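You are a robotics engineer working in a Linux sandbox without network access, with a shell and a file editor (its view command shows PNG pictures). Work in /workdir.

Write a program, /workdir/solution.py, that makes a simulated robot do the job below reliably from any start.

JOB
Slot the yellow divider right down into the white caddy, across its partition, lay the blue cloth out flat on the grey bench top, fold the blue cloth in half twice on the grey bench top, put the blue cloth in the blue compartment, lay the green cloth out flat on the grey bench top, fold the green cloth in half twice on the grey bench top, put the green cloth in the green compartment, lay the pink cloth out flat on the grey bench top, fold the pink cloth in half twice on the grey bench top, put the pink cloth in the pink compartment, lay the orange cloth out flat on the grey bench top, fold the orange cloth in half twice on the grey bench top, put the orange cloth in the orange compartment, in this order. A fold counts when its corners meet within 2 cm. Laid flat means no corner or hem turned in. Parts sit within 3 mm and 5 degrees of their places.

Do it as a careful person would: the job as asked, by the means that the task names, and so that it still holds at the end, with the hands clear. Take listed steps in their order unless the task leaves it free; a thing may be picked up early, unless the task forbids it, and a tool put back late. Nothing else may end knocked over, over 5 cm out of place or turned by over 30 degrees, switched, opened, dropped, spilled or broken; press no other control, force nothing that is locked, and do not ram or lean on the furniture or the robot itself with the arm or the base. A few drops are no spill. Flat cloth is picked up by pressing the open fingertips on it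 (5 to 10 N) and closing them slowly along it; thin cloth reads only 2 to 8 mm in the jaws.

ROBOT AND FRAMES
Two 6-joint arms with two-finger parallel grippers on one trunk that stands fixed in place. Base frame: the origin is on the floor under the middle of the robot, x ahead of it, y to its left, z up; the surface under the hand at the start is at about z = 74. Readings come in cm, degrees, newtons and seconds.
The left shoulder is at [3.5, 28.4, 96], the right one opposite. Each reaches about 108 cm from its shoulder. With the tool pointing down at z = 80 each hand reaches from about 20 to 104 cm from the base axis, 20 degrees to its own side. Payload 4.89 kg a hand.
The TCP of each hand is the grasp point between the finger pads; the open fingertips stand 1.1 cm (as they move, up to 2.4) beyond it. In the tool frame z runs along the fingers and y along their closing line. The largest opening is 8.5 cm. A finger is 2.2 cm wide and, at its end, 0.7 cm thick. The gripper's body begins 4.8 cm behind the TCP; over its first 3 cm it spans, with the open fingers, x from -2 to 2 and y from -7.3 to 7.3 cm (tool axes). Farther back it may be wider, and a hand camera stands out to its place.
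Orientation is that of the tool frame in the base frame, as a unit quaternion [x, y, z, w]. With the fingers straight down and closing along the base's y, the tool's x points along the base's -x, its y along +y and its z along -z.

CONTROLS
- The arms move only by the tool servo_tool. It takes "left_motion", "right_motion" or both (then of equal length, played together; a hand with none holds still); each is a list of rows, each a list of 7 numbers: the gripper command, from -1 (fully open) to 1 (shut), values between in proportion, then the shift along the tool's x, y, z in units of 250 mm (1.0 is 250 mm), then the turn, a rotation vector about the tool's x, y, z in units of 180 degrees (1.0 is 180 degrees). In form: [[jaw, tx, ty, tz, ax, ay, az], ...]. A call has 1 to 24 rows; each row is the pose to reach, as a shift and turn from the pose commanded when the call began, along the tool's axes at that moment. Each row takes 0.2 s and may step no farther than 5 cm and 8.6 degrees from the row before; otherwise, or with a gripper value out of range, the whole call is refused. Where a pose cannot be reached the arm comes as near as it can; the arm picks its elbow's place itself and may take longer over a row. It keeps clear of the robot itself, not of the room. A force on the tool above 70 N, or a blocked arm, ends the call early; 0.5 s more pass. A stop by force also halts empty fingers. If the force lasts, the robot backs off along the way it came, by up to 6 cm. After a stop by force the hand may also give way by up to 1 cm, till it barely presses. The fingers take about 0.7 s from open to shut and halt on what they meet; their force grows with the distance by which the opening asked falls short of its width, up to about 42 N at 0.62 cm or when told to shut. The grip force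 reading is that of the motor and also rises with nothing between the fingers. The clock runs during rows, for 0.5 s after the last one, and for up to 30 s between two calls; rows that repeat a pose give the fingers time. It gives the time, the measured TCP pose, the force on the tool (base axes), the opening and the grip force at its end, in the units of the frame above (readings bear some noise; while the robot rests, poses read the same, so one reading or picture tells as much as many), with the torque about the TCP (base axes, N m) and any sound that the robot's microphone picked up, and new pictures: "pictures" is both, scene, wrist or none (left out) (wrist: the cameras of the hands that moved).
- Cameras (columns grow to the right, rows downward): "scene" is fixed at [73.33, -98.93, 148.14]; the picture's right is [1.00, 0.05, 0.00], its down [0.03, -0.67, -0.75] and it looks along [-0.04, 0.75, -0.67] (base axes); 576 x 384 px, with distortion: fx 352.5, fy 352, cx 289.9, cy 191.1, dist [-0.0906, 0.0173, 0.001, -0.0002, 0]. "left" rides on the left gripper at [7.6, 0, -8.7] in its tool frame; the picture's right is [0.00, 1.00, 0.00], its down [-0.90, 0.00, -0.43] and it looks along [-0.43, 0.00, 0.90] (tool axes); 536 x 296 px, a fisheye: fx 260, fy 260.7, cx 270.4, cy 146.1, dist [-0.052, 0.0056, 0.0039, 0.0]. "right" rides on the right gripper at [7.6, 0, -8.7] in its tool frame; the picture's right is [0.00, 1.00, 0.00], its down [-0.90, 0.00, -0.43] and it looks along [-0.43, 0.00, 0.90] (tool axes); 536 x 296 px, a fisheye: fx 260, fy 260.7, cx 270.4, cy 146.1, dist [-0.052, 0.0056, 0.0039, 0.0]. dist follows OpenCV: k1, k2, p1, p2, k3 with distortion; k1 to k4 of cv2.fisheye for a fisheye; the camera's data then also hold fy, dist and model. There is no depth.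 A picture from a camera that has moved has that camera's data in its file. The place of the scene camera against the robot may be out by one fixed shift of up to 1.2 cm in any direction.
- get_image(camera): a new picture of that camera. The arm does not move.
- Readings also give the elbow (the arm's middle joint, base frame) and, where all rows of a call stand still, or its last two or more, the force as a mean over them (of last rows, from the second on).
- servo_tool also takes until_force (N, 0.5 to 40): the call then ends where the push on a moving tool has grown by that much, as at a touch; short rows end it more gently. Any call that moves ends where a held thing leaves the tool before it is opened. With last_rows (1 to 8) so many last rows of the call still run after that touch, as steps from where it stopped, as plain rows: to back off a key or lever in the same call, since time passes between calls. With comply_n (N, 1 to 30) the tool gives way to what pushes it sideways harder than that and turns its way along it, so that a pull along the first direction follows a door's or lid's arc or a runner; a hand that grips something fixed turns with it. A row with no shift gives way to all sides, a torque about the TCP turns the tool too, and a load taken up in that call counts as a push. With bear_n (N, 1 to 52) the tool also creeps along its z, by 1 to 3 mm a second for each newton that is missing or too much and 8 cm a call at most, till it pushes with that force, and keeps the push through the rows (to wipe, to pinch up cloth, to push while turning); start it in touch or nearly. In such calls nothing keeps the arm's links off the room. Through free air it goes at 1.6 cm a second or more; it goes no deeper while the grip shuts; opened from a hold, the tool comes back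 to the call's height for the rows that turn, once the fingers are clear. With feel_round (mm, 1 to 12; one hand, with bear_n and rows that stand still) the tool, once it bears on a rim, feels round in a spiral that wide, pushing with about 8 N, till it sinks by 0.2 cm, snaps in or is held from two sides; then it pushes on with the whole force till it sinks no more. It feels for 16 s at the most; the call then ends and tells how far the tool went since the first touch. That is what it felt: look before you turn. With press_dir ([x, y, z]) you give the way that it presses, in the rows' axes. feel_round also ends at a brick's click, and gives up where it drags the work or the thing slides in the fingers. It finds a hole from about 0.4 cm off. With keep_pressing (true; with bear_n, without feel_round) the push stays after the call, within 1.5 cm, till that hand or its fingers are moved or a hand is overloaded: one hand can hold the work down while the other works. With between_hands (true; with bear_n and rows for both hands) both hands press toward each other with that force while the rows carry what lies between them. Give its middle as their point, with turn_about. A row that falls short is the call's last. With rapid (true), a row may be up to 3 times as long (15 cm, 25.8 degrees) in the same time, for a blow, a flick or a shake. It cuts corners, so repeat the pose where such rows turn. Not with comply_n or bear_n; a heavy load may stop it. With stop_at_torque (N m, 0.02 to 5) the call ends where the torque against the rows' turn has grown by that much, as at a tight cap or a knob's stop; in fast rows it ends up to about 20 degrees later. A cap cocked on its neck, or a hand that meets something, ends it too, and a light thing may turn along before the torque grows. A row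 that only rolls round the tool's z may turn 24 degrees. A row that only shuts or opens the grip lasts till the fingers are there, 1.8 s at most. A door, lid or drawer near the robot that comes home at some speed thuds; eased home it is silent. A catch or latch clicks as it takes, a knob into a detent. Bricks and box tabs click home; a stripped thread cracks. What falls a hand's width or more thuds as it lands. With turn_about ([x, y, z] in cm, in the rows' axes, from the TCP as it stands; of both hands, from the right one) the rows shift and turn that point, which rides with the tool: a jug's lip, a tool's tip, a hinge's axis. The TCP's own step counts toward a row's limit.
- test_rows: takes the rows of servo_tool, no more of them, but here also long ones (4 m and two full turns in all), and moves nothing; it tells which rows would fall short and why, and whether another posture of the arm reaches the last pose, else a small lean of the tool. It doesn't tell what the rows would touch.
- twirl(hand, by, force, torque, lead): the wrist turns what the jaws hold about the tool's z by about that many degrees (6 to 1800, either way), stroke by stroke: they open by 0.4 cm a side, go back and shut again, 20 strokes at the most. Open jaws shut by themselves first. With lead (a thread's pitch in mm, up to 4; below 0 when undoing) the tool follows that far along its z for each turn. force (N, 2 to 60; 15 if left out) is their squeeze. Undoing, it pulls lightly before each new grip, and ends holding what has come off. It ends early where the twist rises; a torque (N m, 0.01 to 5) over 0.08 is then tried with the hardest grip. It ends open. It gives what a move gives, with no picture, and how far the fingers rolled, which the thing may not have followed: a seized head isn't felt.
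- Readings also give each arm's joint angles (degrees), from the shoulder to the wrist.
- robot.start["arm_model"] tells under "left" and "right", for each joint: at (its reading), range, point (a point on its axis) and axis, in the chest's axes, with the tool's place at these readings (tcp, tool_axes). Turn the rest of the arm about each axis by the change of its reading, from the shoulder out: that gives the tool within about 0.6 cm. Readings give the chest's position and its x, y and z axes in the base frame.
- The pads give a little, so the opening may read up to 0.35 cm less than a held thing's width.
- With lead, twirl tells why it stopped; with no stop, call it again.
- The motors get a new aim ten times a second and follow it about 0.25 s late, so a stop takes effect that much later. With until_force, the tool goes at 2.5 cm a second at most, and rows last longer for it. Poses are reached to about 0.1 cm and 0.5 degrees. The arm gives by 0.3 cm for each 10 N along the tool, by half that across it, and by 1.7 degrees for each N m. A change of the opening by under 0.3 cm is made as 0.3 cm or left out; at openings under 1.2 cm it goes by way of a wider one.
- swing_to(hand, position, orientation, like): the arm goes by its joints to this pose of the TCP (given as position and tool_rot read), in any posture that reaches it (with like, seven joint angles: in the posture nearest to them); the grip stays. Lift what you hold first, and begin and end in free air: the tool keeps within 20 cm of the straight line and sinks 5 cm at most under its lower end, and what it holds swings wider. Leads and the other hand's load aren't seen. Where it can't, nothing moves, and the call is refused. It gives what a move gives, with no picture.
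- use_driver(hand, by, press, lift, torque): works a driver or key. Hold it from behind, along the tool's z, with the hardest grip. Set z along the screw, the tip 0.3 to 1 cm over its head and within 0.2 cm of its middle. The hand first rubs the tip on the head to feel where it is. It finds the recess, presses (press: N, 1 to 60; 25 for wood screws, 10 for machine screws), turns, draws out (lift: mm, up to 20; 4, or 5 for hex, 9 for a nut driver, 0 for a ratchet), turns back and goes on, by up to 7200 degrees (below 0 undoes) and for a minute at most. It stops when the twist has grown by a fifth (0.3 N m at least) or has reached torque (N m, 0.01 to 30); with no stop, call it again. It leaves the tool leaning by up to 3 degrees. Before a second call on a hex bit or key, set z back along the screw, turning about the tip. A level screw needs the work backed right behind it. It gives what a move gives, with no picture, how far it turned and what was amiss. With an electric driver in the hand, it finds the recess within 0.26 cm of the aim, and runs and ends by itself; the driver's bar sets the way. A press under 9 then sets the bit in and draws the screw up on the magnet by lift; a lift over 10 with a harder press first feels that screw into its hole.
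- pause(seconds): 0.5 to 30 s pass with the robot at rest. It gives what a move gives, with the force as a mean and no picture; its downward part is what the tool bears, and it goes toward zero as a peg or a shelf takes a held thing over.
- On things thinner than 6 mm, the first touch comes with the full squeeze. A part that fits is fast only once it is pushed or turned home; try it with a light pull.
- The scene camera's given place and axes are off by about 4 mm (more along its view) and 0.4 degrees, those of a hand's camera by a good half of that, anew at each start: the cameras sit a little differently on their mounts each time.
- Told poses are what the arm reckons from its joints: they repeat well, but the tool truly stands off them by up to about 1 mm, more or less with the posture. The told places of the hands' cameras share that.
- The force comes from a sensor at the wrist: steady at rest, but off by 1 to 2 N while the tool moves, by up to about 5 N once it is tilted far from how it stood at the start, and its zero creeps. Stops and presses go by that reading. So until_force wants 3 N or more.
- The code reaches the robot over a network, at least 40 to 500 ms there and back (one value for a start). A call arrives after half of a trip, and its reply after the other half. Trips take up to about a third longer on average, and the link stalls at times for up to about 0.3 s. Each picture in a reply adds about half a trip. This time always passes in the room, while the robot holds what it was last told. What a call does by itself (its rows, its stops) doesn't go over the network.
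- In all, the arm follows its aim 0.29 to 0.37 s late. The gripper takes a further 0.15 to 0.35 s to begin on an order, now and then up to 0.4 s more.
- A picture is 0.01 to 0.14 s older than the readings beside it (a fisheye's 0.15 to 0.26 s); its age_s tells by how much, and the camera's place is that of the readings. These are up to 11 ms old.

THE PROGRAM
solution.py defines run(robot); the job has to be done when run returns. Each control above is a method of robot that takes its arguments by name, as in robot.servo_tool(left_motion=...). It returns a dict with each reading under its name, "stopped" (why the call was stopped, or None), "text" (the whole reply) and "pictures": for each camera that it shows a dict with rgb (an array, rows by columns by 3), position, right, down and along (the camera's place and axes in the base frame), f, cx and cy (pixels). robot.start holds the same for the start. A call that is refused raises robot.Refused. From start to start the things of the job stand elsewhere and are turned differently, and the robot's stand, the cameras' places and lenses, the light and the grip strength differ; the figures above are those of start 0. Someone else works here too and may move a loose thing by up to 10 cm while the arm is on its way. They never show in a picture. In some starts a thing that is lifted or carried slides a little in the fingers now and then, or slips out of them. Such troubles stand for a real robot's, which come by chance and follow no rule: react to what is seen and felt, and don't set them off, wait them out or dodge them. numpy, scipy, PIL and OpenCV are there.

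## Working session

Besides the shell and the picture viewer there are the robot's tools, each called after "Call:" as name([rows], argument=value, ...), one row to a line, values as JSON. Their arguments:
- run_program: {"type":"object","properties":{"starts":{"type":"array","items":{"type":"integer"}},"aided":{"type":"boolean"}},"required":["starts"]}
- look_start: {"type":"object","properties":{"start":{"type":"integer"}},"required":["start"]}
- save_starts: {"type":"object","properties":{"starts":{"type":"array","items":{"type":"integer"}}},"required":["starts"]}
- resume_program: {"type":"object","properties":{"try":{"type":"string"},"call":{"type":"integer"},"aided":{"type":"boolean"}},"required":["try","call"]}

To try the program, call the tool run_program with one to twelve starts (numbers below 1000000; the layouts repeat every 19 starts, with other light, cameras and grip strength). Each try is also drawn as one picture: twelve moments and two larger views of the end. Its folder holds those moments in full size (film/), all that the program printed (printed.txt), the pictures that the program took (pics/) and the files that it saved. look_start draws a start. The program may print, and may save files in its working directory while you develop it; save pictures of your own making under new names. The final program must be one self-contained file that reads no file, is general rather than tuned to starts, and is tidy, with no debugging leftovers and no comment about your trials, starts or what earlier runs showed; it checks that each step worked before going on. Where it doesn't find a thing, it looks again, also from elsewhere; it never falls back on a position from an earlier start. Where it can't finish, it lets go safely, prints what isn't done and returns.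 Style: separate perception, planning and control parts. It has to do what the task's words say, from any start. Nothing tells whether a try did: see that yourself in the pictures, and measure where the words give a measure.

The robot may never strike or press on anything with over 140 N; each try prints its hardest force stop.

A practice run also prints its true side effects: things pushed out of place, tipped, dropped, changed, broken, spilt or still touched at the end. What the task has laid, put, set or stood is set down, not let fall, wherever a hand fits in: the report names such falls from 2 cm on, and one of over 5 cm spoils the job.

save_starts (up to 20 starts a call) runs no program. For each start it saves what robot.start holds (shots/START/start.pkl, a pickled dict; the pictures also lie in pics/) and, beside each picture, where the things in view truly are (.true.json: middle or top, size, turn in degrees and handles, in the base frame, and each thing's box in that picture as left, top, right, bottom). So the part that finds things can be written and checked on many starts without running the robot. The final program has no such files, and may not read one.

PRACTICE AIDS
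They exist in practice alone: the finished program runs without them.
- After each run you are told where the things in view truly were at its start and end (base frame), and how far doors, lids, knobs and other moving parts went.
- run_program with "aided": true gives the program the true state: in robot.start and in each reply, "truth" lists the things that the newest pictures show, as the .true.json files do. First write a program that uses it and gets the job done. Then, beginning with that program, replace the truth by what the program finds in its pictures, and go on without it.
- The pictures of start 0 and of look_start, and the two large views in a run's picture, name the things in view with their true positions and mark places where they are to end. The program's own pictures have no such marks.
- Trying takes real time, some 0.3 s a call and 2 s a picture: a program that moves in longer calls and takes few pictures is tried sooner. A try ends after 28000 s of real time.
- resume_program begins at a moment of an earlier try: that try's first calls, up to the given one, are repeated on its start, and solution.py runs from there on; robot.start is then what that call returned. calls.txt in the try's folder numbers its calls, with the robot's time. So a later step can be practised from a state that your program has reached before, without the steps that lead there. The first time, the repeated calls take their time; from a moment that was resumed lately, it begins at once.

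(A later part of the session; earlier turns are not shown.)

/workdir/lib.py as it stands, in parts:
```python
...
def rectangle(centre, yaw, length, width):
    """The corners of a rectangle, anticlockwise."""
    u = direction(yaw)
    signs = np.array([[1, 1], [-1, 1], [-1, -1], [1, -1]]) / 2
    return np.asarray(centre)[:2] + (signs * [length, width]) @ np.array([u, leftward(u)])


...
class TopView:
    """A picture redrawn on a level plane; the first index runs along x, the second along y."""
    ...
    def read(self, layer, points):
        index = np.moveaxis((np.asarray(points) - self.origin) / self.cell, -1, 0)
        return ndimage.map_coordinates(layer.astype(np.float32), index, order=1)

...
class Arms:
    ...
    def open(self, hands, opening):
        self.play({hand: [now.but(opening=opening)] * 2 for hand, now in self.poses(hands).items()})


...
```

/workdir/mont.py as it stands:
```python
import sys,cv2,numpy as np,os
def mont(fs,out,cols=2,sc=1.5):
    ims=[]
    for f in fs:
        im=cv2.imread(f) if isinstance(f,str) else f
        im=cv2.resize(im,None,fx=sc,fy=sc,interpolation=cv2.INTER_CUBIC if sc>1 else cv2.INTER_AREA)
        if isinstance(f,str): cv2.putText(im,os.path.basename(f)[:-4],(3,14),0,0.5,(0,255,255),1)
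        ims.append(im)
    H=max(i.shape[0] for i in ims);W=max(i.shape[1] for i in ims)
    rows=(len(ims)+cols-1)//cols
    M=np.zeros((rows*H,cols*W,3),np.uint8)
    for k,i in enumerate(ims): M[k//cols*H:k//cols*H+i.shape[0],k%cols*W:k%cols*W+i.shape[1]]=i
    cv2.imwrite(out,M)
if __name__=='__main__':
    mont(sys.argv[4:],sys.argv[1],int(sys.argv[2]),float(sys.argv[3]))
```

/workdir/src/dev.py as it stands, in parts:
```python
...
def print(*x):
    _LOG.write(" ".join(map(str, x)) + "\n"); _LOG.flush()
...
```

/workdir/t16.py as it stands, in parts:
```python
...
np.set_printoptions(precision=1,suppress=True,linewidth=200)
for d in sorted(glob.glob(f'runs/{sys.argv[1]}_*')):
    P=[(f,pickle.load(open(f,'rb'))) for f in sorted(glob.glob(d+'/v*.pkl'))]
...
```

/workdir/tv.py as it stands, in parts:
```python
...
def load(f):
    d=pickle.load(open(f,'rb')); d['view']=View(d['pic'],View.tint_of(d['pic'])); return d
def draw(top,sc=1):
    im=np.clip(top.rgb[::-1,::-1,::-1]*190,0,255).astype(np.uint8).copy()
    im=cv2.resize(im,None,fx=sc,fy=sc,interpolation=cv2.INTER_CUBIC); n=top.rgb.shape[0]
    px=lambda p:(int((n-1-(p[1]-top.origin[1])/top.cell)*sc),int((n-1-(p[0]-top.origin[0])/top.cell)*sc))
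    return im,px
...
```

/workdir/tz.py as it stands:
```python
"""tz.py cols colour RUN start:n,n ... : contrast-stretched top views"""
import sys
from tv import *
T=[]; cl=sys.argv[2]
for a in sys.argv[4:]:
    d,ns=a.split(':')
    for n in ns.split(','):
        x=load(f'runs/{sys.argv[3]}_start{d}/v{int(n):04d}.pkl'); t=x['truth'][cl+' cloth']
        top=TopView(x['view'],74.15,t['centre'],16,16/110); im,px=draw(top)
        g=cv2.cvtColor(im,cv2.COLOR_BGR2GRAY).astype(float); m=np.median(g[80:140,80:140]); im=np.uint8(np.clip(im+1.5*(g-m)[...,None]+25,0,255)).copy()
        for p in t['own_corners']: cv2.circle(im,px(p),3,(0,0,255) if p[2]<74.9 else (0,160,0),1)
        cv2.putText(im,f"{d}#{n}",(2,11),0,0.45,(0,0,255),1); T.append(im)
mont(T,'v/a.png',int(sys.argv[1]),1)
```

Call:
run_program(starts=[209,212,215,218,226,227], aided=true)

```text
start 209: the program ran to its end; ended at 923 s after 368 calls; force stops 0; side effects: none; picture: runs/048_start209/film.png
truly, at the start (base frame, cm): yellow divider middle [64.0, -21.0, 77.2], turned -90.0 degrees; blue cloth middle [54.8, 20.2, 75.8], its own corners [[59.8, 21.9, 74.1], [52.1, 24.3, 74.1], [45.1, 11.2, 74.3], [65.0, 14.9, 74.1]], 36% lying open; grey bench top top [70.0, -12.7, 74.0], turned -90.0 degrees; blue compartment top [55.6, -33.6, 74.4], turned -90.0 degrees; green cloth middle [74.4, 30.7, 75.7], its own corners [[78.0, 31.1, 74.1], [74.8, 24.8, 74.1], [80.7, 28.3, 77.3], [77.4, 41.4, 74.1]], 24% lying open; green compartment top [55.6, -50.4, 74.4], turned -90.0 degrees; pink cloth middle [86.8, 13.5, 75.4], its own corners [[82.6, 21.9, 74.1], [83.2, 12.2, 74.1], [92.4, 2.2, 74.1], [97.4, 11.3, 74.5]], 29% lying open; pink compartment top [72.4, -33.6, 74.4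], turned -90.0 degrees; orange cloth middle [86.2, -12.5, 75.5], its own corners [[84.2, -3.5, 74.1], [90.4, -11.4, 74.1], [91.0, -22.7, 74.5], [74.4, -9.6, 74.1]], 38% lying open; orange compartment top [72.4, -50.4, 74.4], turned -90.0 degrees; white cloth caddy middle [64.0, -42.0, 76.0], turned -90.0 degrees; divider stand middle [64.0, -21.0, 75.1], turned -90.0 degrees
truly, at the end (base frame, cm): yellow divider middle [64.2, -42.0, 77.0], turned -90.0 degrees; blue cloth middle [56.6, -32.7, 75.1], its own corners [[49.3, -27.1, 74.6], [51.5, -28.0, 76.6], [50.7, -27.8, 75.5], [49.5, -27.9, 75.2]], 27% lying open; grey bench top top [70.0, -12.7, 74.0], turned -90.0 degrees; blue compartment top [55.7, -33.6, 74.4], turned -90.0 degrees; green cloth middle [55.5, -49.8, 75.1], its own corners [[51.3, -56.6, 75.0], [50.7, -56.2, 74.9], [49.6, -56.9, 74.5], [50.6, -57.0, 74.7]], 27% lying open; green compartment top [55.7, -50.4, 74.4], turned -90.0 degrees; pink cloth middle [72.8, -33.1, 74.8], its own corners [[66.8, -27.9, 75.0], [66.3, -27.1, 75.2], [66.2, -26.8, 74.5], [67.4, -28.0, 75.5]], 28% lying open; pink compartment top [72.5, -33.5, 74.4], turned -90.0 degrees; orange cloth middle [86.2, -12.5, 75.5], its own corners [[84.2, -3.5, 74.1], [90.4, -11.4, 74.1], [91.0, -22.7, 74.5], [74.5, -9.6, 74.1]], 38% lying open; orange compartment top [72.5, -50.3, 74.4], turned -90.0 degrees; divider stand middle [64.0, -21.0, 75.1], turned -90.0 degrees; white cloth caddy middle [64.1, -41.9, 76.0], turned -90.0 degrees

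start 212: the program ran to its end; ended at 824 s after 306 calls; force stops 0; side effects: none; picture: runs/048_start212/film.png
truly, at the start (base frame, cm): yellow divider middle [49.0, -21.0, 77.2], turned -90.0 degrees; blue cloth middle [39.7, 20.2, 75.8], its own corners [[44.8, 21.9, 74.1], [37.1, 24.3, 74.1], [30.1, 11.2, 74.3], [50.0, 14.9, 74.1]], 36% lying open; grey bench top top [55.0, -12.7, 74.0], turned -90.0 degrees; blue compartment top [40.6, -33.6, 74.4], turned -90.0 degrees; green cloth middle [60.5, 28.4, 75.6], its own corners [[64.4, 20.8, 74.1], [68.2, 32.6, 75.7], [51.0, 37.6, 74.1], [49.9, 19.9, 76.7]], 46% lying open; green compartment top [40.6, -50.4, 74.4], turned -90.0 degrees; pink cloth middle [67.0, 11.4, 75.5], its own corners [[63.3, 19.5, 74.1], [63.6, 12.1, 74.1], [72.3, -0.1, 74.1], [75.3, 4.7, 74.8]], 24% lying open; pink compartment top [57.4, -33.6, 74.4], turned -90.0 degrees; orange cloth middle [71.2, -12.5, 75.5], its own corners [[69.2, -3.4, 74.1], [75.4, -11.4, 74.1], [76.0, -22.7, 74.5], [59.4, -9.6, 74.1]], 38% lying open; orange compartment top [57.4, -50.4, 74.4], turned -90.0 degrees; white cloth caddy middle [49.0, -42.0, 76.0], turned -90.0 degrees; divider stand middle [49.0, -21.0, 75.1], turned -90.0 degrees
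truly, at the end (base frame, cm): yellow divider middle [49.4, -41.6, 77.0], turned -90.0 degrees; blue cloth middle [40.6, -34.3, 75.1], its own corners [[45.8, -27.8, 74.5], [46.2, -28.4, 75.7], [46.1, -27.8, 75.3], [45.9, -28.3, 75.0]], 25% lying open; grey bench top top [55.0, -12.7, 74.0], turned -90.0 degrees; blue compartment top [40.9, -33.2, 74.4], turned -90.0 degrees; green cloth middle [39.4, 8.3, 74.6], its own corners [[33.6, -6.7, 76.8], [51.8, 0.8, 74.1], [45.4, 23.6, 74.1], [35.3, 11.8, 74.2]], 67% lying open; green compartment top [40.9, -50.0, 74.4], turned -90.0 degrees; pink cloth middle [67.0, 11.4, 75.3], its own corners [[62.4, 18.6, 74.1], [63.6, 12.1, 74.1], [72.3, -0.1, 74.1], [75.4, 4.5, 74.6]], 25% lying open; pink compartment top [57.7, -33.2, 74.4], turned -90.0 degrees; orange cloth middle [71.2, -12.5, 75.5], its own corners [[69.2, -3.4, 74.1], [75.4, -11.4, 74.1], [76.0, -22.7, 74.5], [59.5, -9.6, 74.1]], 38% lying open; orange compartment top [57.7, -50.0, 74.4], turned -90.0 degrees

start 215: the program ran to its end; ended at 785 s after 288 calls; force stops 0; side effects: none; picture: runs/048_start215/film.png
truly, at the start (base frame, cm): yellow divider middle [64.0, -11.0, 77.2], turned -90.0 degrees; blue cloth middle [54.8, 30.2, 75.8], its own corners [[59.8, 31.9, 74.1], [52.1, 34.3, 74.1], [45.1, 21.2, 74.3], [65.0, 24.9, 74.1]], 36% lying open; grey bench top top [70.0, -2.7, 74.0], turned -90.0 degrees; blue compartment top [55.6, -23.6, 74.4], turned -90.0 degrees; green cloth middle [74.6, 41.8, 75.8], its own corners [[77.4, 41.0, 74.1], [74.8, 34.7, 75.9], [80.1, 39.5, 77.0], [76.5, 53.4, 74.1]], 23% lying open; green compartment top [55.6, -40.4, 74.4], turned -90.0 degrees; pink cloth middle [87.3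, 23.2, 75.5], its own corners [[83.5, 29.7, 74.1], [82.3, 21.4, 74.1], [92.1, 11.0, 74.1], [97.1, 23.5, 74.5]], 30% lying open; pink compartment top [72.4, -23.6, 74.4], turned -90.0 degrees; orange cloth middle [86.2, -2.5, 75.5], its own corners [[84.2, 6.5, 74.1], [90.4, -1.4, 74.1], [91.0, -12.7, 74.5], [74.4, 0.4, 74.1]], 38% lying open; orange compartment top [72.4, -40.4, 74.4], turned -90.0 degrees; divider stand middle [64.0, -11.0, 75.1], turned -90.0 degrees; white cloth caddy middle [64.0, -32.0, 76.0], turned -90.0 degrees
truly, at the end (base frame, cm): yellow divider middle [64.2, -32.2, 77.0], turned -90.0 degrees; blue cloth middle [57.2, 15.0, 74.3], its own corners [[46.5, 28.9, 74.1], [68.4, 22.5, 74.1], [69.2, 1.8, 74.2], [44.4, 3.6, 74.2]], 90% lying open; grey bench top top [70.0, -2.7, 74.0], turned -90.0 degrees; blue compartment top [55.7, -23.8, 74.4], turned -90.0 degrees; green cloth middle [74.6, 41.8, 75.8], its own corners [[77.4, 41.0, 74.1], [74.7, 34.7, 76.0], [80.1, 39.5, 77.0], [76.5, 53.4, 74.1]], 23% lying open; green compartment top [55.7, -40.6, 74.4], turned -90.0 degrees; pink cloth middle [87.3, 23.2, 75.5], its own corners [[83.5, 29.7, 74.1], [82.3, 21.4, 74.1], [92.1, 11.0, 74.1], [97.1, 23.5, 74.5]], 30% lying open; pink compartment top [72.5, -23.8, 74.4], turned -90.0 degrees; orange cloth middle [86.2, -2.5, 75.5], its own corners [[84.2, 6.5, 74.1], [90.4, -1.4, 74.1], [91.0, -12.7, 74.5], [74.5, 0.4, 74.1]], 38% lying open; orange compartment top [72.5, -40.6, 74.4], turned -90.0 degrees

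start 218: the program ran to its end; ended at 892 s after 351 calls; force stops 0; side effects: none; picture: runs/048_start218/film.png
truly, at the start (base frame, cm): yellow divider middle [54.0, -16.0, 77.2], turned -90.0 degrees; blue cloth middle [44.8, 25.2, 75.8], its own corners [[49.8, 26.9, 74.1], [42.1, 29.3, 74.1], [35.1, 16.2, 74.3], [55.0, 19.9, 74.1]], 36% lying open; grey bench top top [60.0, -7.7, 74.0], turned -90.0 degrees; blue compartment top [45.6, -28.6, 74.4], turned -90.0 degrees; green cloth middle [63.8, 36.5, 75.6], its own corners [[67.5, 36.3, 74.1], [65.3, 29.6, 74.3], [69.4, 35.0, 77.9], [67.6, 46.0, 74.1]], 23% lying open; green compartment top [45.6, -45.4, 74.4], turned -90.0 degrees; pink cloth middle [76.7, 16.8, 75.6], its own corners [[73.0, 23.8, 74.1], [71.7, 15.9, 74.1], [82.7, 5.8, 74.1], [85.5, 11.7, 75.4]], 24% lying open; pink compartment top [62.4, -28.6, 74.4], turned -90.0 degrees; orange cloth middle [76.2, -7.5, 75.5], its own corners [[74.2, 1.5, 74.1], [80.4, -6.4, 74.1], [81.0, -17.7, 74.5], [64.4, -4.6, 74.1]], 38% lying open; orange compartment top [62.4, -45.4, 74.4], turned -90.0 degrees; white cloth caddy middle [54.0, -37.0, 76.0], turned -90.0 degrees; divider stand middle [54.0, -16.0, 75.1], turned -90.0 degrees
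truly, at the end (base frame, cm): yellow divider middle [54.1, -37.0, 77.0], turned -90.0 degrees; blue cloth middle [45.9, -29.1, 74.9], its own corners [[51.8, -23.3, 74.5], [51.6, -23.2, 75.7], [51.3, -22.1, 75.0], [52.0, -23.3, 74.7]], 26% lying open; grey bench top top [60.0, -7.7, 74.0], turned -90.0 degrees; blue compartment top [45.6, -28.7, 74.4], turned -90.0 degrees; green cloth middle [50.7, 12.0, 74.4], its own corners [[56.8, -0.8, 74.1], [55.5, -0.6, 74.9], [56.1, 24.6, 74.1], [57.4, 24.2, 74.1]], 49% lying open; green compartment top [45.6, -45.5, 74.4], turned -90.0 degrees; pink cloth middle [76.7, 16.9, 75.5], its own corners [[73.0, 23.8, 74.1], [71.6, 16.0, 74.1], [82.7, 5.8, 74.1], [85.5, 11.7, 75.4]], 24% lying open; pink compartment top [62.4, -28.7, 74.4], turned -90.0 degrees; orange cloth middle [76.2, -7.5, 75.5], its own corners [[74.2, 1.5, 74.1], [80.4, -6.4, 74.1], [81.0, -17.7, 74.5], [64.5, -4.6, 74.1]], 38% lying open; orange compartment top [62.4, -45.5, 74.4], turned -90.0 degrees; divider stand middle [54.0, -16.0, 75.1], turned -90.0 degrees

start 226: the program ran to its end; ended at 904 s after 347 calls; force stops 0; side effects: none; picture: runs/048_start226/film.png
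truly, at the start (base frame, cm): yellow divider middle [54.0, -26.0, 77.2], turned -90.0 degrees; blue cloth middle [44.8, 15.2, 75.8], its own corners [[49.8, 16.9, 74.1], [42.1, 19.3, 74.1], [35.1, 6.2, 74.3], [55.0, 9.9, 74.1]], 36% lying open; grey bench top top [60.0, -17.7, 74.0], turned -90.0 degrees; blue compartment top [45.6, -38.6, 74.4], turned -90.0 degrees; green cloth middle [70.9, 23.4, 75.6], its own corners [[75.9, 22.5, 74.1], [68.7, 16.3, 74.1], [75.5, 20.4, 76.1], [79.1, 30.3, 74.1]], 25% lying open; green compartment top [45.6, -55.4, 74.4], turned -90.0 degrees; pink cloth middle [74.9, 4.0, 75.2], its own corners [[70.5, 10.0, 74.2], [66.8, 4.4, 74.1], [80.3, -7.6, 74.3], [82.1, -4.0, 74.2]], 28% lying open; pink compartment top [62.4, -38.6, 74.4], turned -90.0 degrees; orange cloth middle [76.2, -17.5, 75.5], its own corners [[74.2, -8.5, 74.1], [80.4, -16.4, 74.1], [81.0, -27.7, 74.5], [64.4, -14.6, 74.1]], 38% lying open; orange compartment top [62.4, -55.4, 74.4], turned -90.0 degrees; white cloth caddy middle [54.0, -47.0, 76.0], turned -90.0 degrees; divider stand middle [54.0, -26.0, 75.1], turned -90.0 degrees
truly, at the end (base frame, cm): yellow divider middle [54.1, -47.2, 77.0], turned -90.0 degrees; blue cloth middle [42.4, 2.5, 74.4], its own corners [[43.0, 17.3, 74.9], [50.2, -6.2, 74.1], [47.7, -11.9, 74.1], [48.1, 12.2, 74.1]], 51% lying open; grey bench top top [60.0, -17.7, 74.0], turned -90.0 degrees; blue compartment top [45.6, -38.8, 74.4], turned -90.0 degrees; green cloth middle [70.9, 23.4, 75.6], its own corners [[75.9, 22.5, 74.1], [68.7, 16.3, 74.1], [75.5, 20.4, 76.1], [79.1, 30.3, 74.1]], 25% lying open; green compartment top [45.7, -55.6, 74.4], turned -90.0 degrees; pink cloth middle [74.9, 4.0, 75.1], its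 own corners [[70.5, 10.0, 74.2], [66.9, 4.4, 74.1], [80.3, -7.6, 74.3], [82.1, -4.1, 74.2]], 28% lying open; pink compartment top [62.4, -38.7, 74.4], turned -90.0 degrees; orange cloth middle [76.2, -17.5, 75.5], its own corners [[74.2, -8.5, 74.1], [80.4, -16.4, 74.1], [81.0, -27.7, 74.5], [64.5, -14.6, 74.1]], 38% lying open; orange compartment top [62.5, -55.5, 74.4], turned -90.0 degrees

start 227: the program ran to its end; ended at 888 s after 345 calls; force stops 0; side effects: none; picture: runs/048_start227/film.png
truly, at the start (base frame, cm): yellow divider middle [69.0, -31.0, 77.2], turned -90.0 degrees; blue cloth middle [59.8, 10.2, 75.8], its own corners [[64.8, 11.9, 74.1], [57.1, 14.4, 74.1], [50.1, 1.2, 74.3], [70.0, 4.9, 74.1]], 36% lying open; grey bench top top [75.0, -22.7, 74.0], turned -90.0 degrees; blue compartment top [60.6, -43.6, 74.4], turned -90.0 degrees; green cloth middle [78.9, 21.3, 75.7], its own corners [[82.6, 21.0, 74.1], [79.7, 14.3, 74.1], [84.7, 22.3, 79.0], [82.0, 32.5, 74.1]], 26% lying open; green compartment top [60.6, -60.4, 74.4], turned -90.0 degrees; pink cloth middle [90.8, 3.2, 75.5], its own corners [[84.7, 9.0, 74.5], [80.3, 3.9, 74.1], [98.4, -5.8, 74.1], [101.1, 4.2, 74.3]], 35% lying open; pink compartment top [77.4, -43.6, 74.4], turned -90.0 degrees; orange cloth middle [91.2, -22.5, 75.5], its own corners [[89.2, -13.4, 74.1], [95.4, -21.4, 74.1], [96.0, -32.7, 74.5], [79.5, -19.6, 74.1]], 38% lying open; orange compartment top [77.4, -60.4, 74.4], turned -90.0 degrees; divider stand middle [69.0, -31.0, 75.1], turned -90.0 degrees; white cloth caddy middle [69.0, -52.0, 76.0], turned -90.0 degrees
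truly, at the end (base frame, cm): yellow divider middle [69.0, -52.0, 77.0], turned -90.0 degrees; blue cloth middle [61.3, -43.3, 75.0], its own corners [[54.2, -37.8, 74.7], [55.1, -38.6, 76.0], [54.3, -38.5, 75.1], [54.4, -38.3, 74.8]], 26% lying open; grey bench top top [75.0, -22.7, 74.0], turned -90.0 degrees; blue compartment top [60.5, -43.6, 74.4], turned -90.0 degrees; green cloth middle [60.2, -60.3, 74.9], its own corners [[54.5, -66.8, 75.1], [55.0, -66.8, 75.0], [54.1, -66.6, 74.5], [54.6, -66.2, 75.4]], 27% lying open; green compartment top [60.6, -60.4, 74.4], turned -90.0 degrees; pink cloth middle [63.4, -1.1, 75.4], its own corners [[57.7, 6.1, 74.1], [60.2, 1.4, 74.2], [68.4, 5.3, 74.2], [67.1, 8.1, 74.1]], 30% lying open; pink compartment top [77.3, -43.6, 74.4], turned -90.0 degrees; orange cloth middle [91.2, -22.5, 75.5], its own corners [[89.2, -13.4, 74.1], [95.4, -21.4, 74.1], [96.0, -32.7, 74.5], [79.5, -19.5, 74.1]], 38% lying open; orange compartment top [77.4, -60.4, 74.4], turned -90.0 degrees
```

```bash
cd /workdir; python3 fs.py 048
```

```text
209 SLOT 0.11 62.6 
  B@93 .36 [2] u3.08 d u-0.60(25.2,35.8) > 60/0 F1#72=0.6 E-0.33 > 60/0 F2#89=1.0 E-0.01 > 60/0 STOW#108=2.4 top2.7 E-0.26 
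  G@276 .22 [2] !the fingers hold nothing. .25 [2] .32 [2] !the fingers hold nothing. .37 [2] !the fingers hold nothing. .38 [2] !the fingers hold nothing. .41 [2] !the fingers hold nothing. .45 [2] !the fingers hold nothing. .5 [2] u3.75 d u-0.46(25.2,35.5) > 60/0 F1#203=0.9 E0.00 > 60/0 F2#222=1.0 E-0.18 > 60/0 STOW#241=1.7 top2.9 E-0.98 
  P@612 .27 [1] .5 [2] !the fingers hold nothing. .5 [2] u1.95 d u0.35(24.3,34.4) s u1.60 d u0.30(24.4,34.6) s u0.02(24.6,35.1) [2] u2.51 d u-0.12(24.3,35.1) > 60/0 F1#330=0.9 E-0.40 > 60/0 F2#347=0.9 E-0.03 > 60/0 STOW#366=1.7 top2.1 E-1.06 
  O@923 .38 STOP t 922.9
212 SLOT 0.09 64.4 
  B@96 .35 [2] u1.88 d u-0.09(23.8,35.5) s u-0.36(24.6,35.6) > 48/30 F1#80=1.9 E-0.08 > 48/30 F2#101=2.0 E-0.35 > 52/15 STOW#120=0.7 top2.7 E-0.97 
  G@307 .48 [2] !the fingers hold nothing. .56 [2] u0.84 d u-0.58(25.3,36.0) > 48/30 F1#165=1.7 E-0.41 > 48/30 F2#186=2.7 E0.23 !second fold don't meet. .25 [1] .26 [2] !the fingers hold nothing. .27 [2] .22 [2] !the fingers hold nothing. .24 [2] .38 [2] .26 [2] .24 [2] .31 [2] .36 [1] .32 [2] .65 STOP t 823.4
215 SLOT 0.1 62.5 
  B@94 .36 [2] u0.72 d u0.20(23.9,35.3) s u-0.14(24.7,35.7) > 60/0 F1#80=1.1 E-0.49 > 60/0 F2#97=1.6 E-0.32 > 60/0 STOW#116=1.8 top3.1 E0.58 [1] !it did not stay folded in its compartment. .17 [1] .3 [2] !the fingers hold nothing. .3 [2] .27 [2] !the fingers hold nothing. .27 [2] .42 [2] .45 [2] .52 [2] .52 [2] .48 [1] !the fingers hold nothing. .48 [1] !the fingers hold nothing. .48 [1] .37 [2] .41 [2] .71 d u2.78 STOP t 784.5
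218 SLOT 0.18 61.9 
  B@92 .36 [2] u0.92 d u0.96 s u-0.42(24.7,34.9) > 48/22 F1#77=0.8 E0.15 > 52/15 !a hand fell short of its goal. .51 [1] .39 [2] u4.86 d u-0.06(23.9,34.5) s u-0.47(24.9,35.4) > 48/22 F1#138=0.6 E-0.04 > > 48/22 F2#159=1.4 E-0.29 > 54/0 STOW#179=1.4 top2.7 E-1.04 
  G@449 .22 [2] .36 [2] .7 [2] u2.23 d u-0.20(24.9,35.7) > 48/22 F1#238=1.9 E1.62 !first fold don't meet. .48 [2] u0.21(23.9,34.0) d u0.42(24.3,34.4) s u0.17(24.5,34.4) s u0.12(24.3,34.4) [2] u1.73 d u0.01(24.2,34.5) s u0.02(24.5,34.6) s u-0.46(25.0,35.4) > 48/22 F1#313=1.0 E0.70 !first fold don't meet. .47 [2] u1.85 d u-0.54(25.0,35.6) > 48/22 F1#351=1.4 E0.35 STOP t 892.0
226 SLOT 0.08 65.1 
  B@97 .36 [2] !the fingers hold nothing. .42 [2] u2.67 d u-0.40(25.2,35.8) > 52/15 F1#81=0.8 E-0.24 > 52/15 !a hand fell short of its goal. .5 [1] .43 [2] !the fingers hold nothing. .39 [2] u2.01 d u-0.38(24.9,35.6) > 52/15 F1#150=0.5 E-0.43 > 52/15 !a hand fell short of its goal. .5 [1] .37 [2] !the fingers hold nothing. .36 [2] .46 [2] .64 [2] u3.69 d u0.09(24.9,34.6) s u-0.02(24.9,34.8) s u0.06(24.9,34.7) [2] u2.10 d u-0.41(24.9,35.1) > 48/22 F1#270=1.8 E0.70 !first fold don't meet. .48 [2] u-0.13(24.3,34.8) d u-0.44(25.0,35.3) > 52/15 F1#309=1.7 E0.35 > 52/15 !a hand fell short of its goal. .49 [1] .35 [2] .5 STOP t 903.8
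227 SLOT 0.12 63.7 
  B@94 .36 [2] u1.43 d u-0.35(24.5,34.6) > 60/0 F1#72=0.3 E-0.28 > 60/0 F2#89=0.6 E-0.15 > 60/0 STOW#108=1.2 top2.5 E-1.09 
  G@286 .24 [2] !the fingers hold nothing. .28 [2] .4 [2] u4.39 d u4.55 s u3.89 s u4.19 d u3.21 s u3.06 [2] u2.89 d u-0.31(24.8,35.3) > 60/0 F1#201=0.9 E-0.25 > > 60/0 F2#225=0.8 E-0.53 > 60/0 STOW#244=0.9 top2.2 E-0.82 
  P@639 .34 [2] .47 [2] .57 [2] u0.60 d u-0.13(24.1,34.9) s u-0.17(24.6,35.2) > 60/0 F1#309=0.4 E-0.09 > > 60/0 F2#331=0.8 E0.11 !second fold don't meet. .24 [1] .29 STOP t 887.5
```

```bash
cd /workdir
grep -B6 "fell short" runs/048_start226/log.txt | grep -v "^  #.*test" | cut -c1-260 | head -14; python3 tz.py 8 blue 048 209:72,78,89,95,108 215:80,86,97,103,116 212:80,101 226:270,309 218:77,138 2>&1 | tail -1; ls runs/048_start209/v0{07,08,09}*.pkl runs/048_start215/v0{08,09,10}*.pkl | xargs -n1 basename | tr '\n' ' '
```

```text
PLAN 89 [('l', 30.9, 3.8, 6.2, -15.0), ('r', 30.9, -4.2, -6.2, -15.0)] | clamp52/15 y-0 150
  #93 309s t=234.4 clamp>travel>follow | l [35.68, 20.4, 89.41] F[0.1, -0.4, 0.1] w6.99 g0.0 | r [34.71, -7.54, 88.55] F[1.3, 0.5, -0.3] w6.88 g0.1
  #94 310s t=236.1 clamp>travel>follow>arrive | l [35.68, 20.41, 89.42] F[0.0, 0.0, -0.1] w6.22 g0.1 | r [34.14, -7.7, 86.9] F[0.6, -0.1, -0.1] w6.14 g0.0
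W [6.22, 6.14]
The blue cloth needs another go: a hand fell short of its goal.
--
PLAN 158 [('l', 30.9, 4.0, 6.3, -15.0), ('r', 30.9, -4.0, -6.0, -15.0)] | clamp52/15 y0 150
  #162 625s t=410.7 clamp>travel>follow | l [35.62, 20.78, 89.51] F[-0.4, -0.3, 0.3] w6.92 g0.1 | r [34.64, -7.38, 88.63] F[1.2, 0.1, -0.1] w6.81 g0.2
  #163 626s t=412.4 clamp>travel>follow>arrive | l [35.62, 20.78, 89.51] F[-0.2, -0.1, 0.1] w6.25 g0.1 | r [34.19, -7.55, 86.95] F[0.8, 0.4, -0.2] w6.22 g0.1
W [6.25, 6.22]
The blue cloth needs another go: a hand fell short of its goal.
--
PLAN 317 [('l', 31.0, 3.7, 6.9, -15.0), ('r', 30.9, -4.2, -5.1, -15.0)] | clamp52/15 y-0 150
  #321 1403s t=831.8 clamp>travel>follow | l [35.8, 20.79, 89.5] F[-0.3, -0.3, -0.4] w6.81 g0.1 | r [34.72, -7.44, 88.53] F[1.1, 0.0, 0.3] w7.03 g0.0
FileNotFoundError: [Errno 2] No such file or directory: 'runs/048_start209/v0095.pkl'
v0072.pkl v0078.pkl v0089.pkl v0096.pkl v0080.pkl v0086.pkl v0097.pkl v0104.pkl 
```

```bash
cd /workdir && grep -E "^  #(8[5-9]|9[0-3]) " runs/048_start226/log.txt | cut -c1-250; python3 sheet.py 048 10 0.4,0.7,1.0 q
```

```text
  #85 test 7 every row is in reach
  #86 291s t=220.5 slide_out>stroke>travel>follow | r [49.39, 0.13, 75.55] F[0.9, 0.3, 0.2] w7.92 g0.3
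  #87 299s t=225.1 flip>slide_out>stroke>follow | r [42.99, -0.03, 75.49] F[2.5, 0.3, 4.3] w7.96 g1.6
  #88 303s t=227.9 see_cloth>look_down>look_from | r [42.99, -5.24, 101.69] F[0.15, 0.13, 0.2] w8.29 g0.0
  #89 see_cloth>look_down>look_from>look right
  #90 test 13 left hand would fall short: row 3, 4, 5, 6, 7 (row 3: the arm would meet the robot's body; short by 16.8 cm and 41.0 degrees; another posture of the arm reaches the last pose) | right hand would fall short: row 4 (row 4: the arm would m
  #91 test 13 left hand would fall short: row 3, 4, 5, 6, 7 (row 3: the arm would meet the robot's body; short by 16.8 cm and 41.0 degrees; another posture of the arm reaches the last pose) | right hand would fall short: row 4 (row 4: the arm would m
  #92 test 13 every row is in reach
  #93 309s t=234.4 clamp>travel>follow | l [35.68, 20.4, 89.41] F[0.1, -0.4, 0.1] w6.99 g0.0 | r [34.71, -7.54, 88.55] F[1.3, 0.5, -0.3] w6.88 g0.1
```

View /workdir/v/a.png

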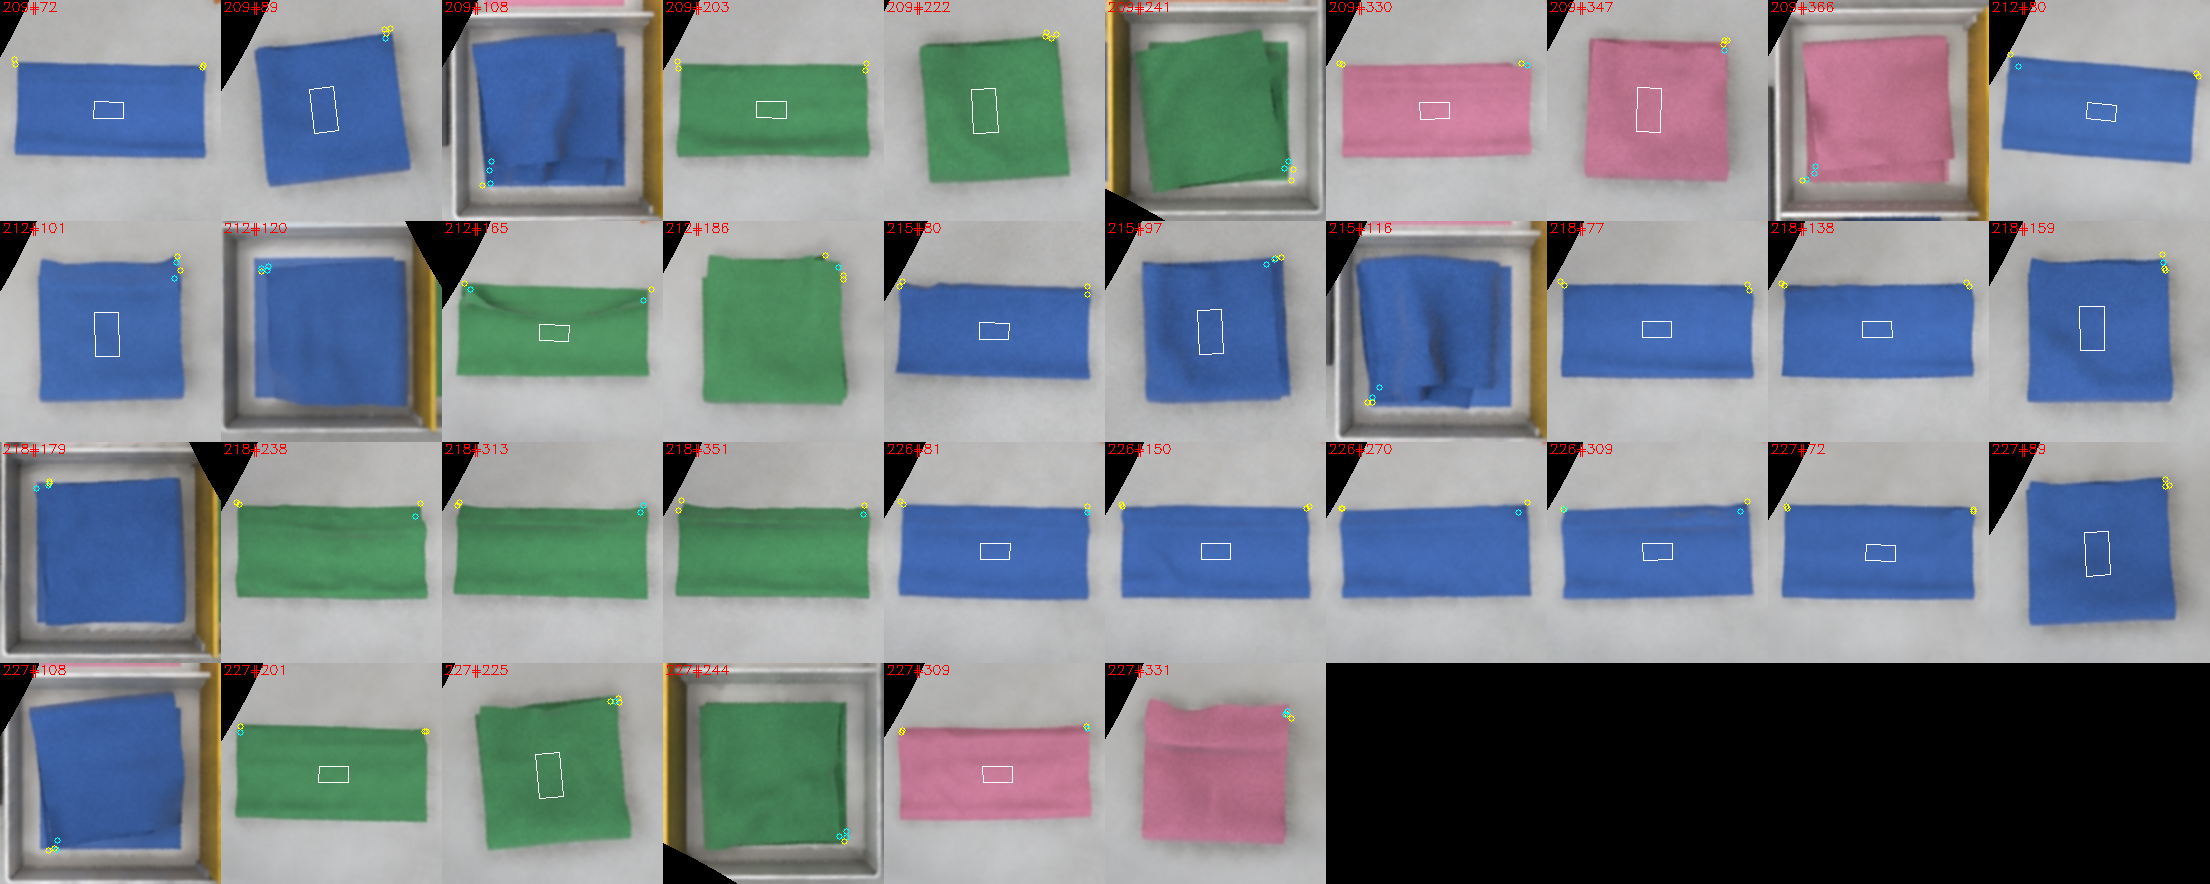

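```bash
cd /workdir && cat > t33.py <<'EOF'
"""signed first-fold errors: t33.py RUN"""
import sys,glob,pickle,numpy as np
for d in sorted(glob.glob(f'runs/{sys.argv[1]}_*')):
    plan=''; flat=''
    for l in open(d+'/log.txt'):
        p=l.split()
        if l.startswith('PLAN'): plan=' '.join(l.split('| ')[1].split()[:3])
        if l.startswith('W '): W=l[2:].strip().replace(',','')
        if l.startswith('SEE') and p[3]=='0.15' and 'T' in p: flat=(p[1],p[6])
        if l.startswith('SEE') and p[3]=='0.4' and not plan.startswith('slide'):
            get=lambda n: np.array(pickle.load(open(f'{d}/v{int(n):04d}.pkl','rb'))['truth'][p[2]+' cloth']['own_corners'])
            C0,C=get(flat[0]),get(p[1]); o=np.argsort(-C0[:,1]); out=[]
            for pair in (o[:2],o[2:]):
                n,f=pair[np.argsort(C0[pair,0])]; e=C[n]-C[f]
                out.append(f"dx{e[0]:+.1f} dy{e[1]:+.1f} z{C[n,2]-74:.1f}/{C[f,2]-74:.1f} (was {C0[n,2]-74:.1f}/{C0[f,2]-74:.1f})")
            print(d[-3:],p[1],flat[1],plan[:12],*out,sep=' ')
EOF
python3 t33.py 048; echo; python3 t33.py 046; python3 tz.py 8 green 046 215:236,246,404,414 218:198,208 209:206,216
```

```text
209 72 u-0.60 clamp60/0 y- dx-0.6 dy-0.1 z0.3/0.2 (was 0.5/0.2) dx-0.3 dy+0.1 z0.8/0.1 (was 0.4/0.1)
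209 203 u-0.46 clamp60/0 y- dx-0.9 dy-0.1 z0.3/0.1 (was 0.7/0.1) dx-0.9 dy+0.1 z0.3/0.2 (was 0.3/0.3)
209 330 u-0.12 clamp60/0 y- dx-0.2 dy-0.3 z0.8/0.1 (was 0.1/0.1) dx-0.2 dy-0.9 z1.1/0.5 (was 0.1/0.5)
212 80 u-0.36 clamp48/30 y dx-1.6 dy-1.1 z1.0/0.2 (was 0.5/0.2) dx-0.3 dy-0.2 z0.5/0.1 (was 1.3/0.1)
212 165 u-0.58 clamp48/30 y dx-0.9 dy-0.8 z2.5/0.8 (was 0.1/0.8) dx-1.4 dy+1.0 z2.5/0.1 (was 0.4/0.1)
215 80 u-0.14 clamp60/0 y1 dx+0.7 dy-0.3 z0.5/0.2 (was 0.9/0.2) dx+1.1 dy+0.0 z0.3/0.1 (was 1.2/0.1)
218 77 u-0.42 clamp48/22 y dx-0.5 dy-0.6 z0.3/0.2 (was 1.9/0.2) dx-0.8 dy-0.2 z0.7/0.1 (was 0.7/0.1)
218 138 u-0.47 clamp48/22 y dx-0.3 dy-0.4 z0.5/0.1 (was 1.4/0.1) dx-0.5 dy-0.4 z0.7/0.1 (was 0.2/0.1)
218 238 u-0.20 clamp48/22 y dx-0.2 dy-0.4 z0.3/0.1 (was 0.1/0.1) dx-1.8 dy+0.6 z0.9/0.1 (was 0.1/0.1)
218 313 u-0.46 clamp48/22 y dx+0.4 dy-0.3 z0.1/0.1 (was 0.3/0.1) dx+0.9 dy-0.4 z1.1/1.0 (was 0.5/1.1)
218 351 u-0.54 clamp48/22 y dx+1.3 dy-0.4 z0.1/0.1 (was 0.3/0.1) dx+1.3 dy-0.2 z0.1/0.9 (was 0.4/1.0)
226 81 u-0.40 clamp52/15 y dx-0.4 dy-0.4 z0.5/0.2 (was 0.1/0.2) dx-0.8 dy-0.1 z1.1/0.1 (was 0.1/0.1)
226 150 u-0.38 clamp52/15 y dx-0.3 dy-0.1 z0.6/0.1 (was 0.4/0.1) dx-0.3 dy+0.4 z0.5/0.4 (was 0.7/0.6)
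226 270 u-0.41 clamp48/22 y dx+0.1 dy-0.1 z0.5/0.3 (was 0.3/1.1) dx-1.3 dy+1.2 z2.1/0.4 (was 0.1/0.5)
226 309 u-0.44 clamp52/15 y dx+0.0 dy-0.2 z1.1/0.7 (was 0.2/0.8) dx-1.4 dy+1.0 z1.4/0.4 (was 0.1/0.5)
227 72 u-0.35 clamp60/0 y- dx-0.3 dy-0.1 z0.3/0.2 (was 1.9/0.2) dx-0.2 dy-0.1 z0.8/0.1 (was 0.8/0.1)
227 201 u-0.31 clamp60/0 y- dx-0.9 dy+0.0 z0.9/0.1 (was 0.1/0.1) dx+0.1 dy+0.3 z0.7/0.1 (was 0.1/0.2)
227 309 u-0.17 clamp60/0 y- dx-0.3 dy+0.1 z0.4/0.1 (was 1.2/0.1) dx-0.3 dy-0.2 z0.9/0.2 (was 0.9/0.4)

209 63 u-0.18 2 way-0 t35 dx-0.3 dy-0.8 z0.1/0.1 (was 0.1/0.2) dx-0.6 dy+0.0 z1.1/1.0 (was 0.1/0.1)
209 216 u0.11 2 way0 t35 dx-0.7 dy+0.2 z1.2/0.1 (was 0.4/0.5) dx-0.7 dy+0.4 z0.1/0.1 (was 0.1/0.6)
209 361 u0.16 2 way0 t35 dx-0.9 dy+0.1 z2.7/2.0 (was 0.4/0.1) dx+0.6 dy+0.5 z2.0/0.3 (was 1.7/0.1)
209 452 u0.11 2 way-180 t3 dx-1.2 dy+0.0 z1.1/1.0 (was 0.3/0.1) dx-0.5 dy+0.0 z0.1/0.6 (was 0.1/0.1)
212 155 u-0.49 2 way0 t35 dx-0.2 dy-1.0 z1.5/0.5 (was 1.5/0.1) dx-0.3 dy-0.3 z1.1/1.0 (was 0.4/0.1)
212 241 u-0.24 2 way-0 t35 dx+0.6 dy+0.4 z1.0/0.1 (was 0.9/0.2) dx+0.3 dy+0.2 z0.9/0.1 (was 0.5/1.8)
212 324 u0.13 2 way-180 t3 dx+1.1 dy+0.9 z0.1/2.4 (was 0.6/1.8) dx+1.0 dy+0.2 z1.1/2.2 (was 0.1/1.8)
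212 413 u-0.13 2 way180 t35 dx-0.1 dy-0.2 z1.3/2.0 (was 0.1/1.1) dx-2.5 dy-0.2 z1.5/1.1 (was 0.1/0.2)
212 507 u-0.03 2 way180 t35 dx+0.4 dy-0.1 z0.3/0.3 (was 0.1/0.1) dx+0.1 dy-0.5 z0.4/0.5 (was 0.1/0.1)
215 63 u-0.39 2 way0 t35 dx-0.4 dy-0.5 z0.2/0.1 (was 0.1/0.6) dx-0.1 dy-0.3 z1.8/0.8 (was 1.2/0.1)
215 246 u-0.03 2 way-0 t35 dx-0.1 dy-1.4 z1.4/0.2 (was 1.0/0.2) dx+1.2 dy-1.3 z0.6/0.1 (was 0.1/0.9)
215 414 u0.16 2 way-180 t3 dx-0.8 dy-2.8 z0.1/2.2 (was 2.4/0.9) dx-0.4 dy-0.2 z0.1/0.6 (was 1.0/0.1)
218 73 u-0.16 2 way-0 t35 dx+1.2 dy-1.1 z1.9/0.1 (was 1.6/0.1) dx-0.6 dy+0.2 z1.0/0.9 (was 0.3/0.1)
218 208 u-0.11 2 way-0 t35 dx-0.7 dy-1.3 z0.3/0.2 (was 0.1/0.1) dx+1.3 dy-1.1 z0.1/0.1 (was 0.1/0.7)
218 353 u0.20 2 way180 t35 dx-0.6 dy+0.3 z1.1/1.5 (was 0.1/1.4) dx-0.4 dy-0.2 z0.8/0.9 (was 0.1/0.1)
218 464 u-0.09 2 way-0 t35 dx-0.3 dy-0.2 z0.1/0.1 (was 0.1/0.4) dx-0.6 dy-0.8 z0.7/1.0 (was 0.2/0.1)
226 73 u-0.25 2 way-0 t35 dx+0.2 dy-0.4 z0.3/0.1 (was 0.1/0.2) dx-0.1 dy-0.1 z0.9/0.7 (was 0.1/0.1)
226 384 u-0.06 2 way-0 t35 dx-0.6 dy-0.6 z2.6/1.6 (was 1.2/0.2) dx-1.2 dy-1.6 z1.5/0.1 (was 1.1/1.3)
226 516 u0.36 2 way-180 t3 dx+0.2 dy+0.3 z1.1/2.2 (was 0.1/1.9) dx+2.7 dy+0.3 z0.6/2.0 (was 0.1/1.4)
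226 546 u0.02 2 way-0 t35 dx-3.3 dy+1.5 z0.6/0.1 (was 0.8/1.1) dx-1.2 dy+0.1 z0.1/0.1 (was 0.1/0.9)
227 67 u-0.21 2 way-0 t35 dx+0.6 dy-0.3 z1.6/0.1 (was 1.4/0.1) dx-0.6 dy+0.1 z0.9/0.8 (was 0.1/0.1)
227 161 u0.11 2 way0 t35 dx-1.7 dy+1.6 z0.1/0.3 (was 0.1/0.1) dx-0.4 dy+0.7 z0.1/0.1 (was 0.1/0.1)
227 315 u-0.52 2 way-0 t35 dx+0.4 dy-0.4 z1.5/0.1 (was 1.2/0.1) dx+0.2 dy+0.0 z1.7/0.4 (was 0.9/0.1)
227 478 u-0.34 2 way0 t35 dx-0.2 dy-0.7 z2.2/0.8 (was 1.7/0.1) dx-0.1 dy-0.2 z1.6/0.1 (was 0.6/1.3)
```

View /workdir/v/a.png

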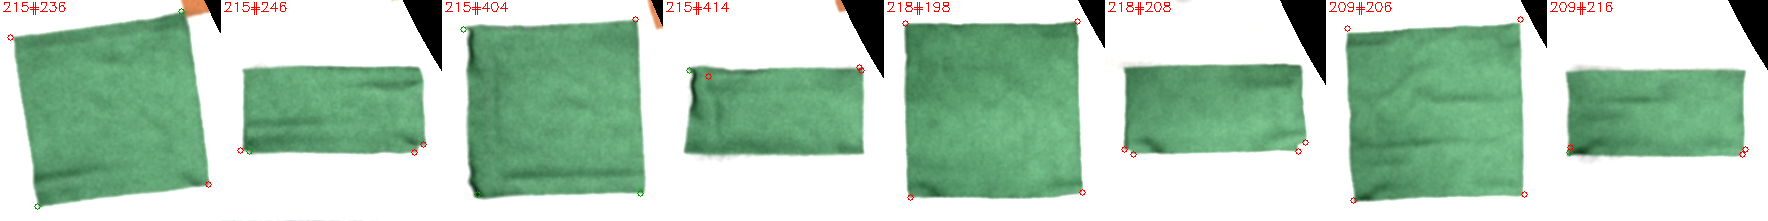

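```bash
cd /workdir && cat > t34.py <<'EOF'
import sys,ast,pickle
from tv import *
T=[]
for d in sorted(glob.glob(f'runs/{sys.argv[1]}_*')):
    L=[l for l in open(d+'/log.txt').read().split('\n') if l.startswith(('SEE','PLAN','W ','SPAN','The'))]
    for i,l in enumerate(L):
        if 'hold nothing' not in l: continue
        j=max(k for k in range(i) if L[k].startswith('PLAN')); s=L[max(k for k in range(i) if L[k].startswith('SEE'))].split()
        x=load(f'{d}/v{int(s[1]):04d}.pkl'); t=x['truth'][s[2]+' cloth']; W=ast.literal_eval(L[j+1][2:])
        top=TopView(x['view'],74.15,t['centre'],16,16/100); im,px=draw(top)
        for (h,a,b,yaw,lean),w in zip(ast.literal_eval(L[j].split(' ',2)[2].split('|')[0]),W):
            cv2.polylines(im,[np.array([px(q) for q in rectangle((a,b),yaw,2.2,4)])],True,(255,255,255) if w>.12 else (0,0,255)); cv2.putText(im,f"{w} {lean:.0f}",px((a-3,b+3)),0,0.4,(0,0,0),1)
        cv2.putText(im,f"{d[-3:]}#{s[1]}"+(' late' if L[j+2].startswith('SPAN') else ''),(2,11),0,0.45,(0,0,255),1); T.append(im)
mont(T,'v/a.png',7,1)
EOF
python3 t34.py 048; python3 t31.py 048
```

```text
adj 12 0.82 P>.6 0.92
diag 4 0.34 P>.6 0.0
n00 2 0.48 P>.6 0.0
n01 9 0.41 P>.6 0.11
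n02 3 0.54 P>.6 0.67
n12 6 0.62 P>.6 0.5
n22 4 0.74 P>.6 0.75
one0 6 0.32 P>.6 0.0
one1 2 0.41 P>.6 0.0
one2 4 0.44 P>.6 0.0
open>.6 2 0.85 P>.6 1.0
```

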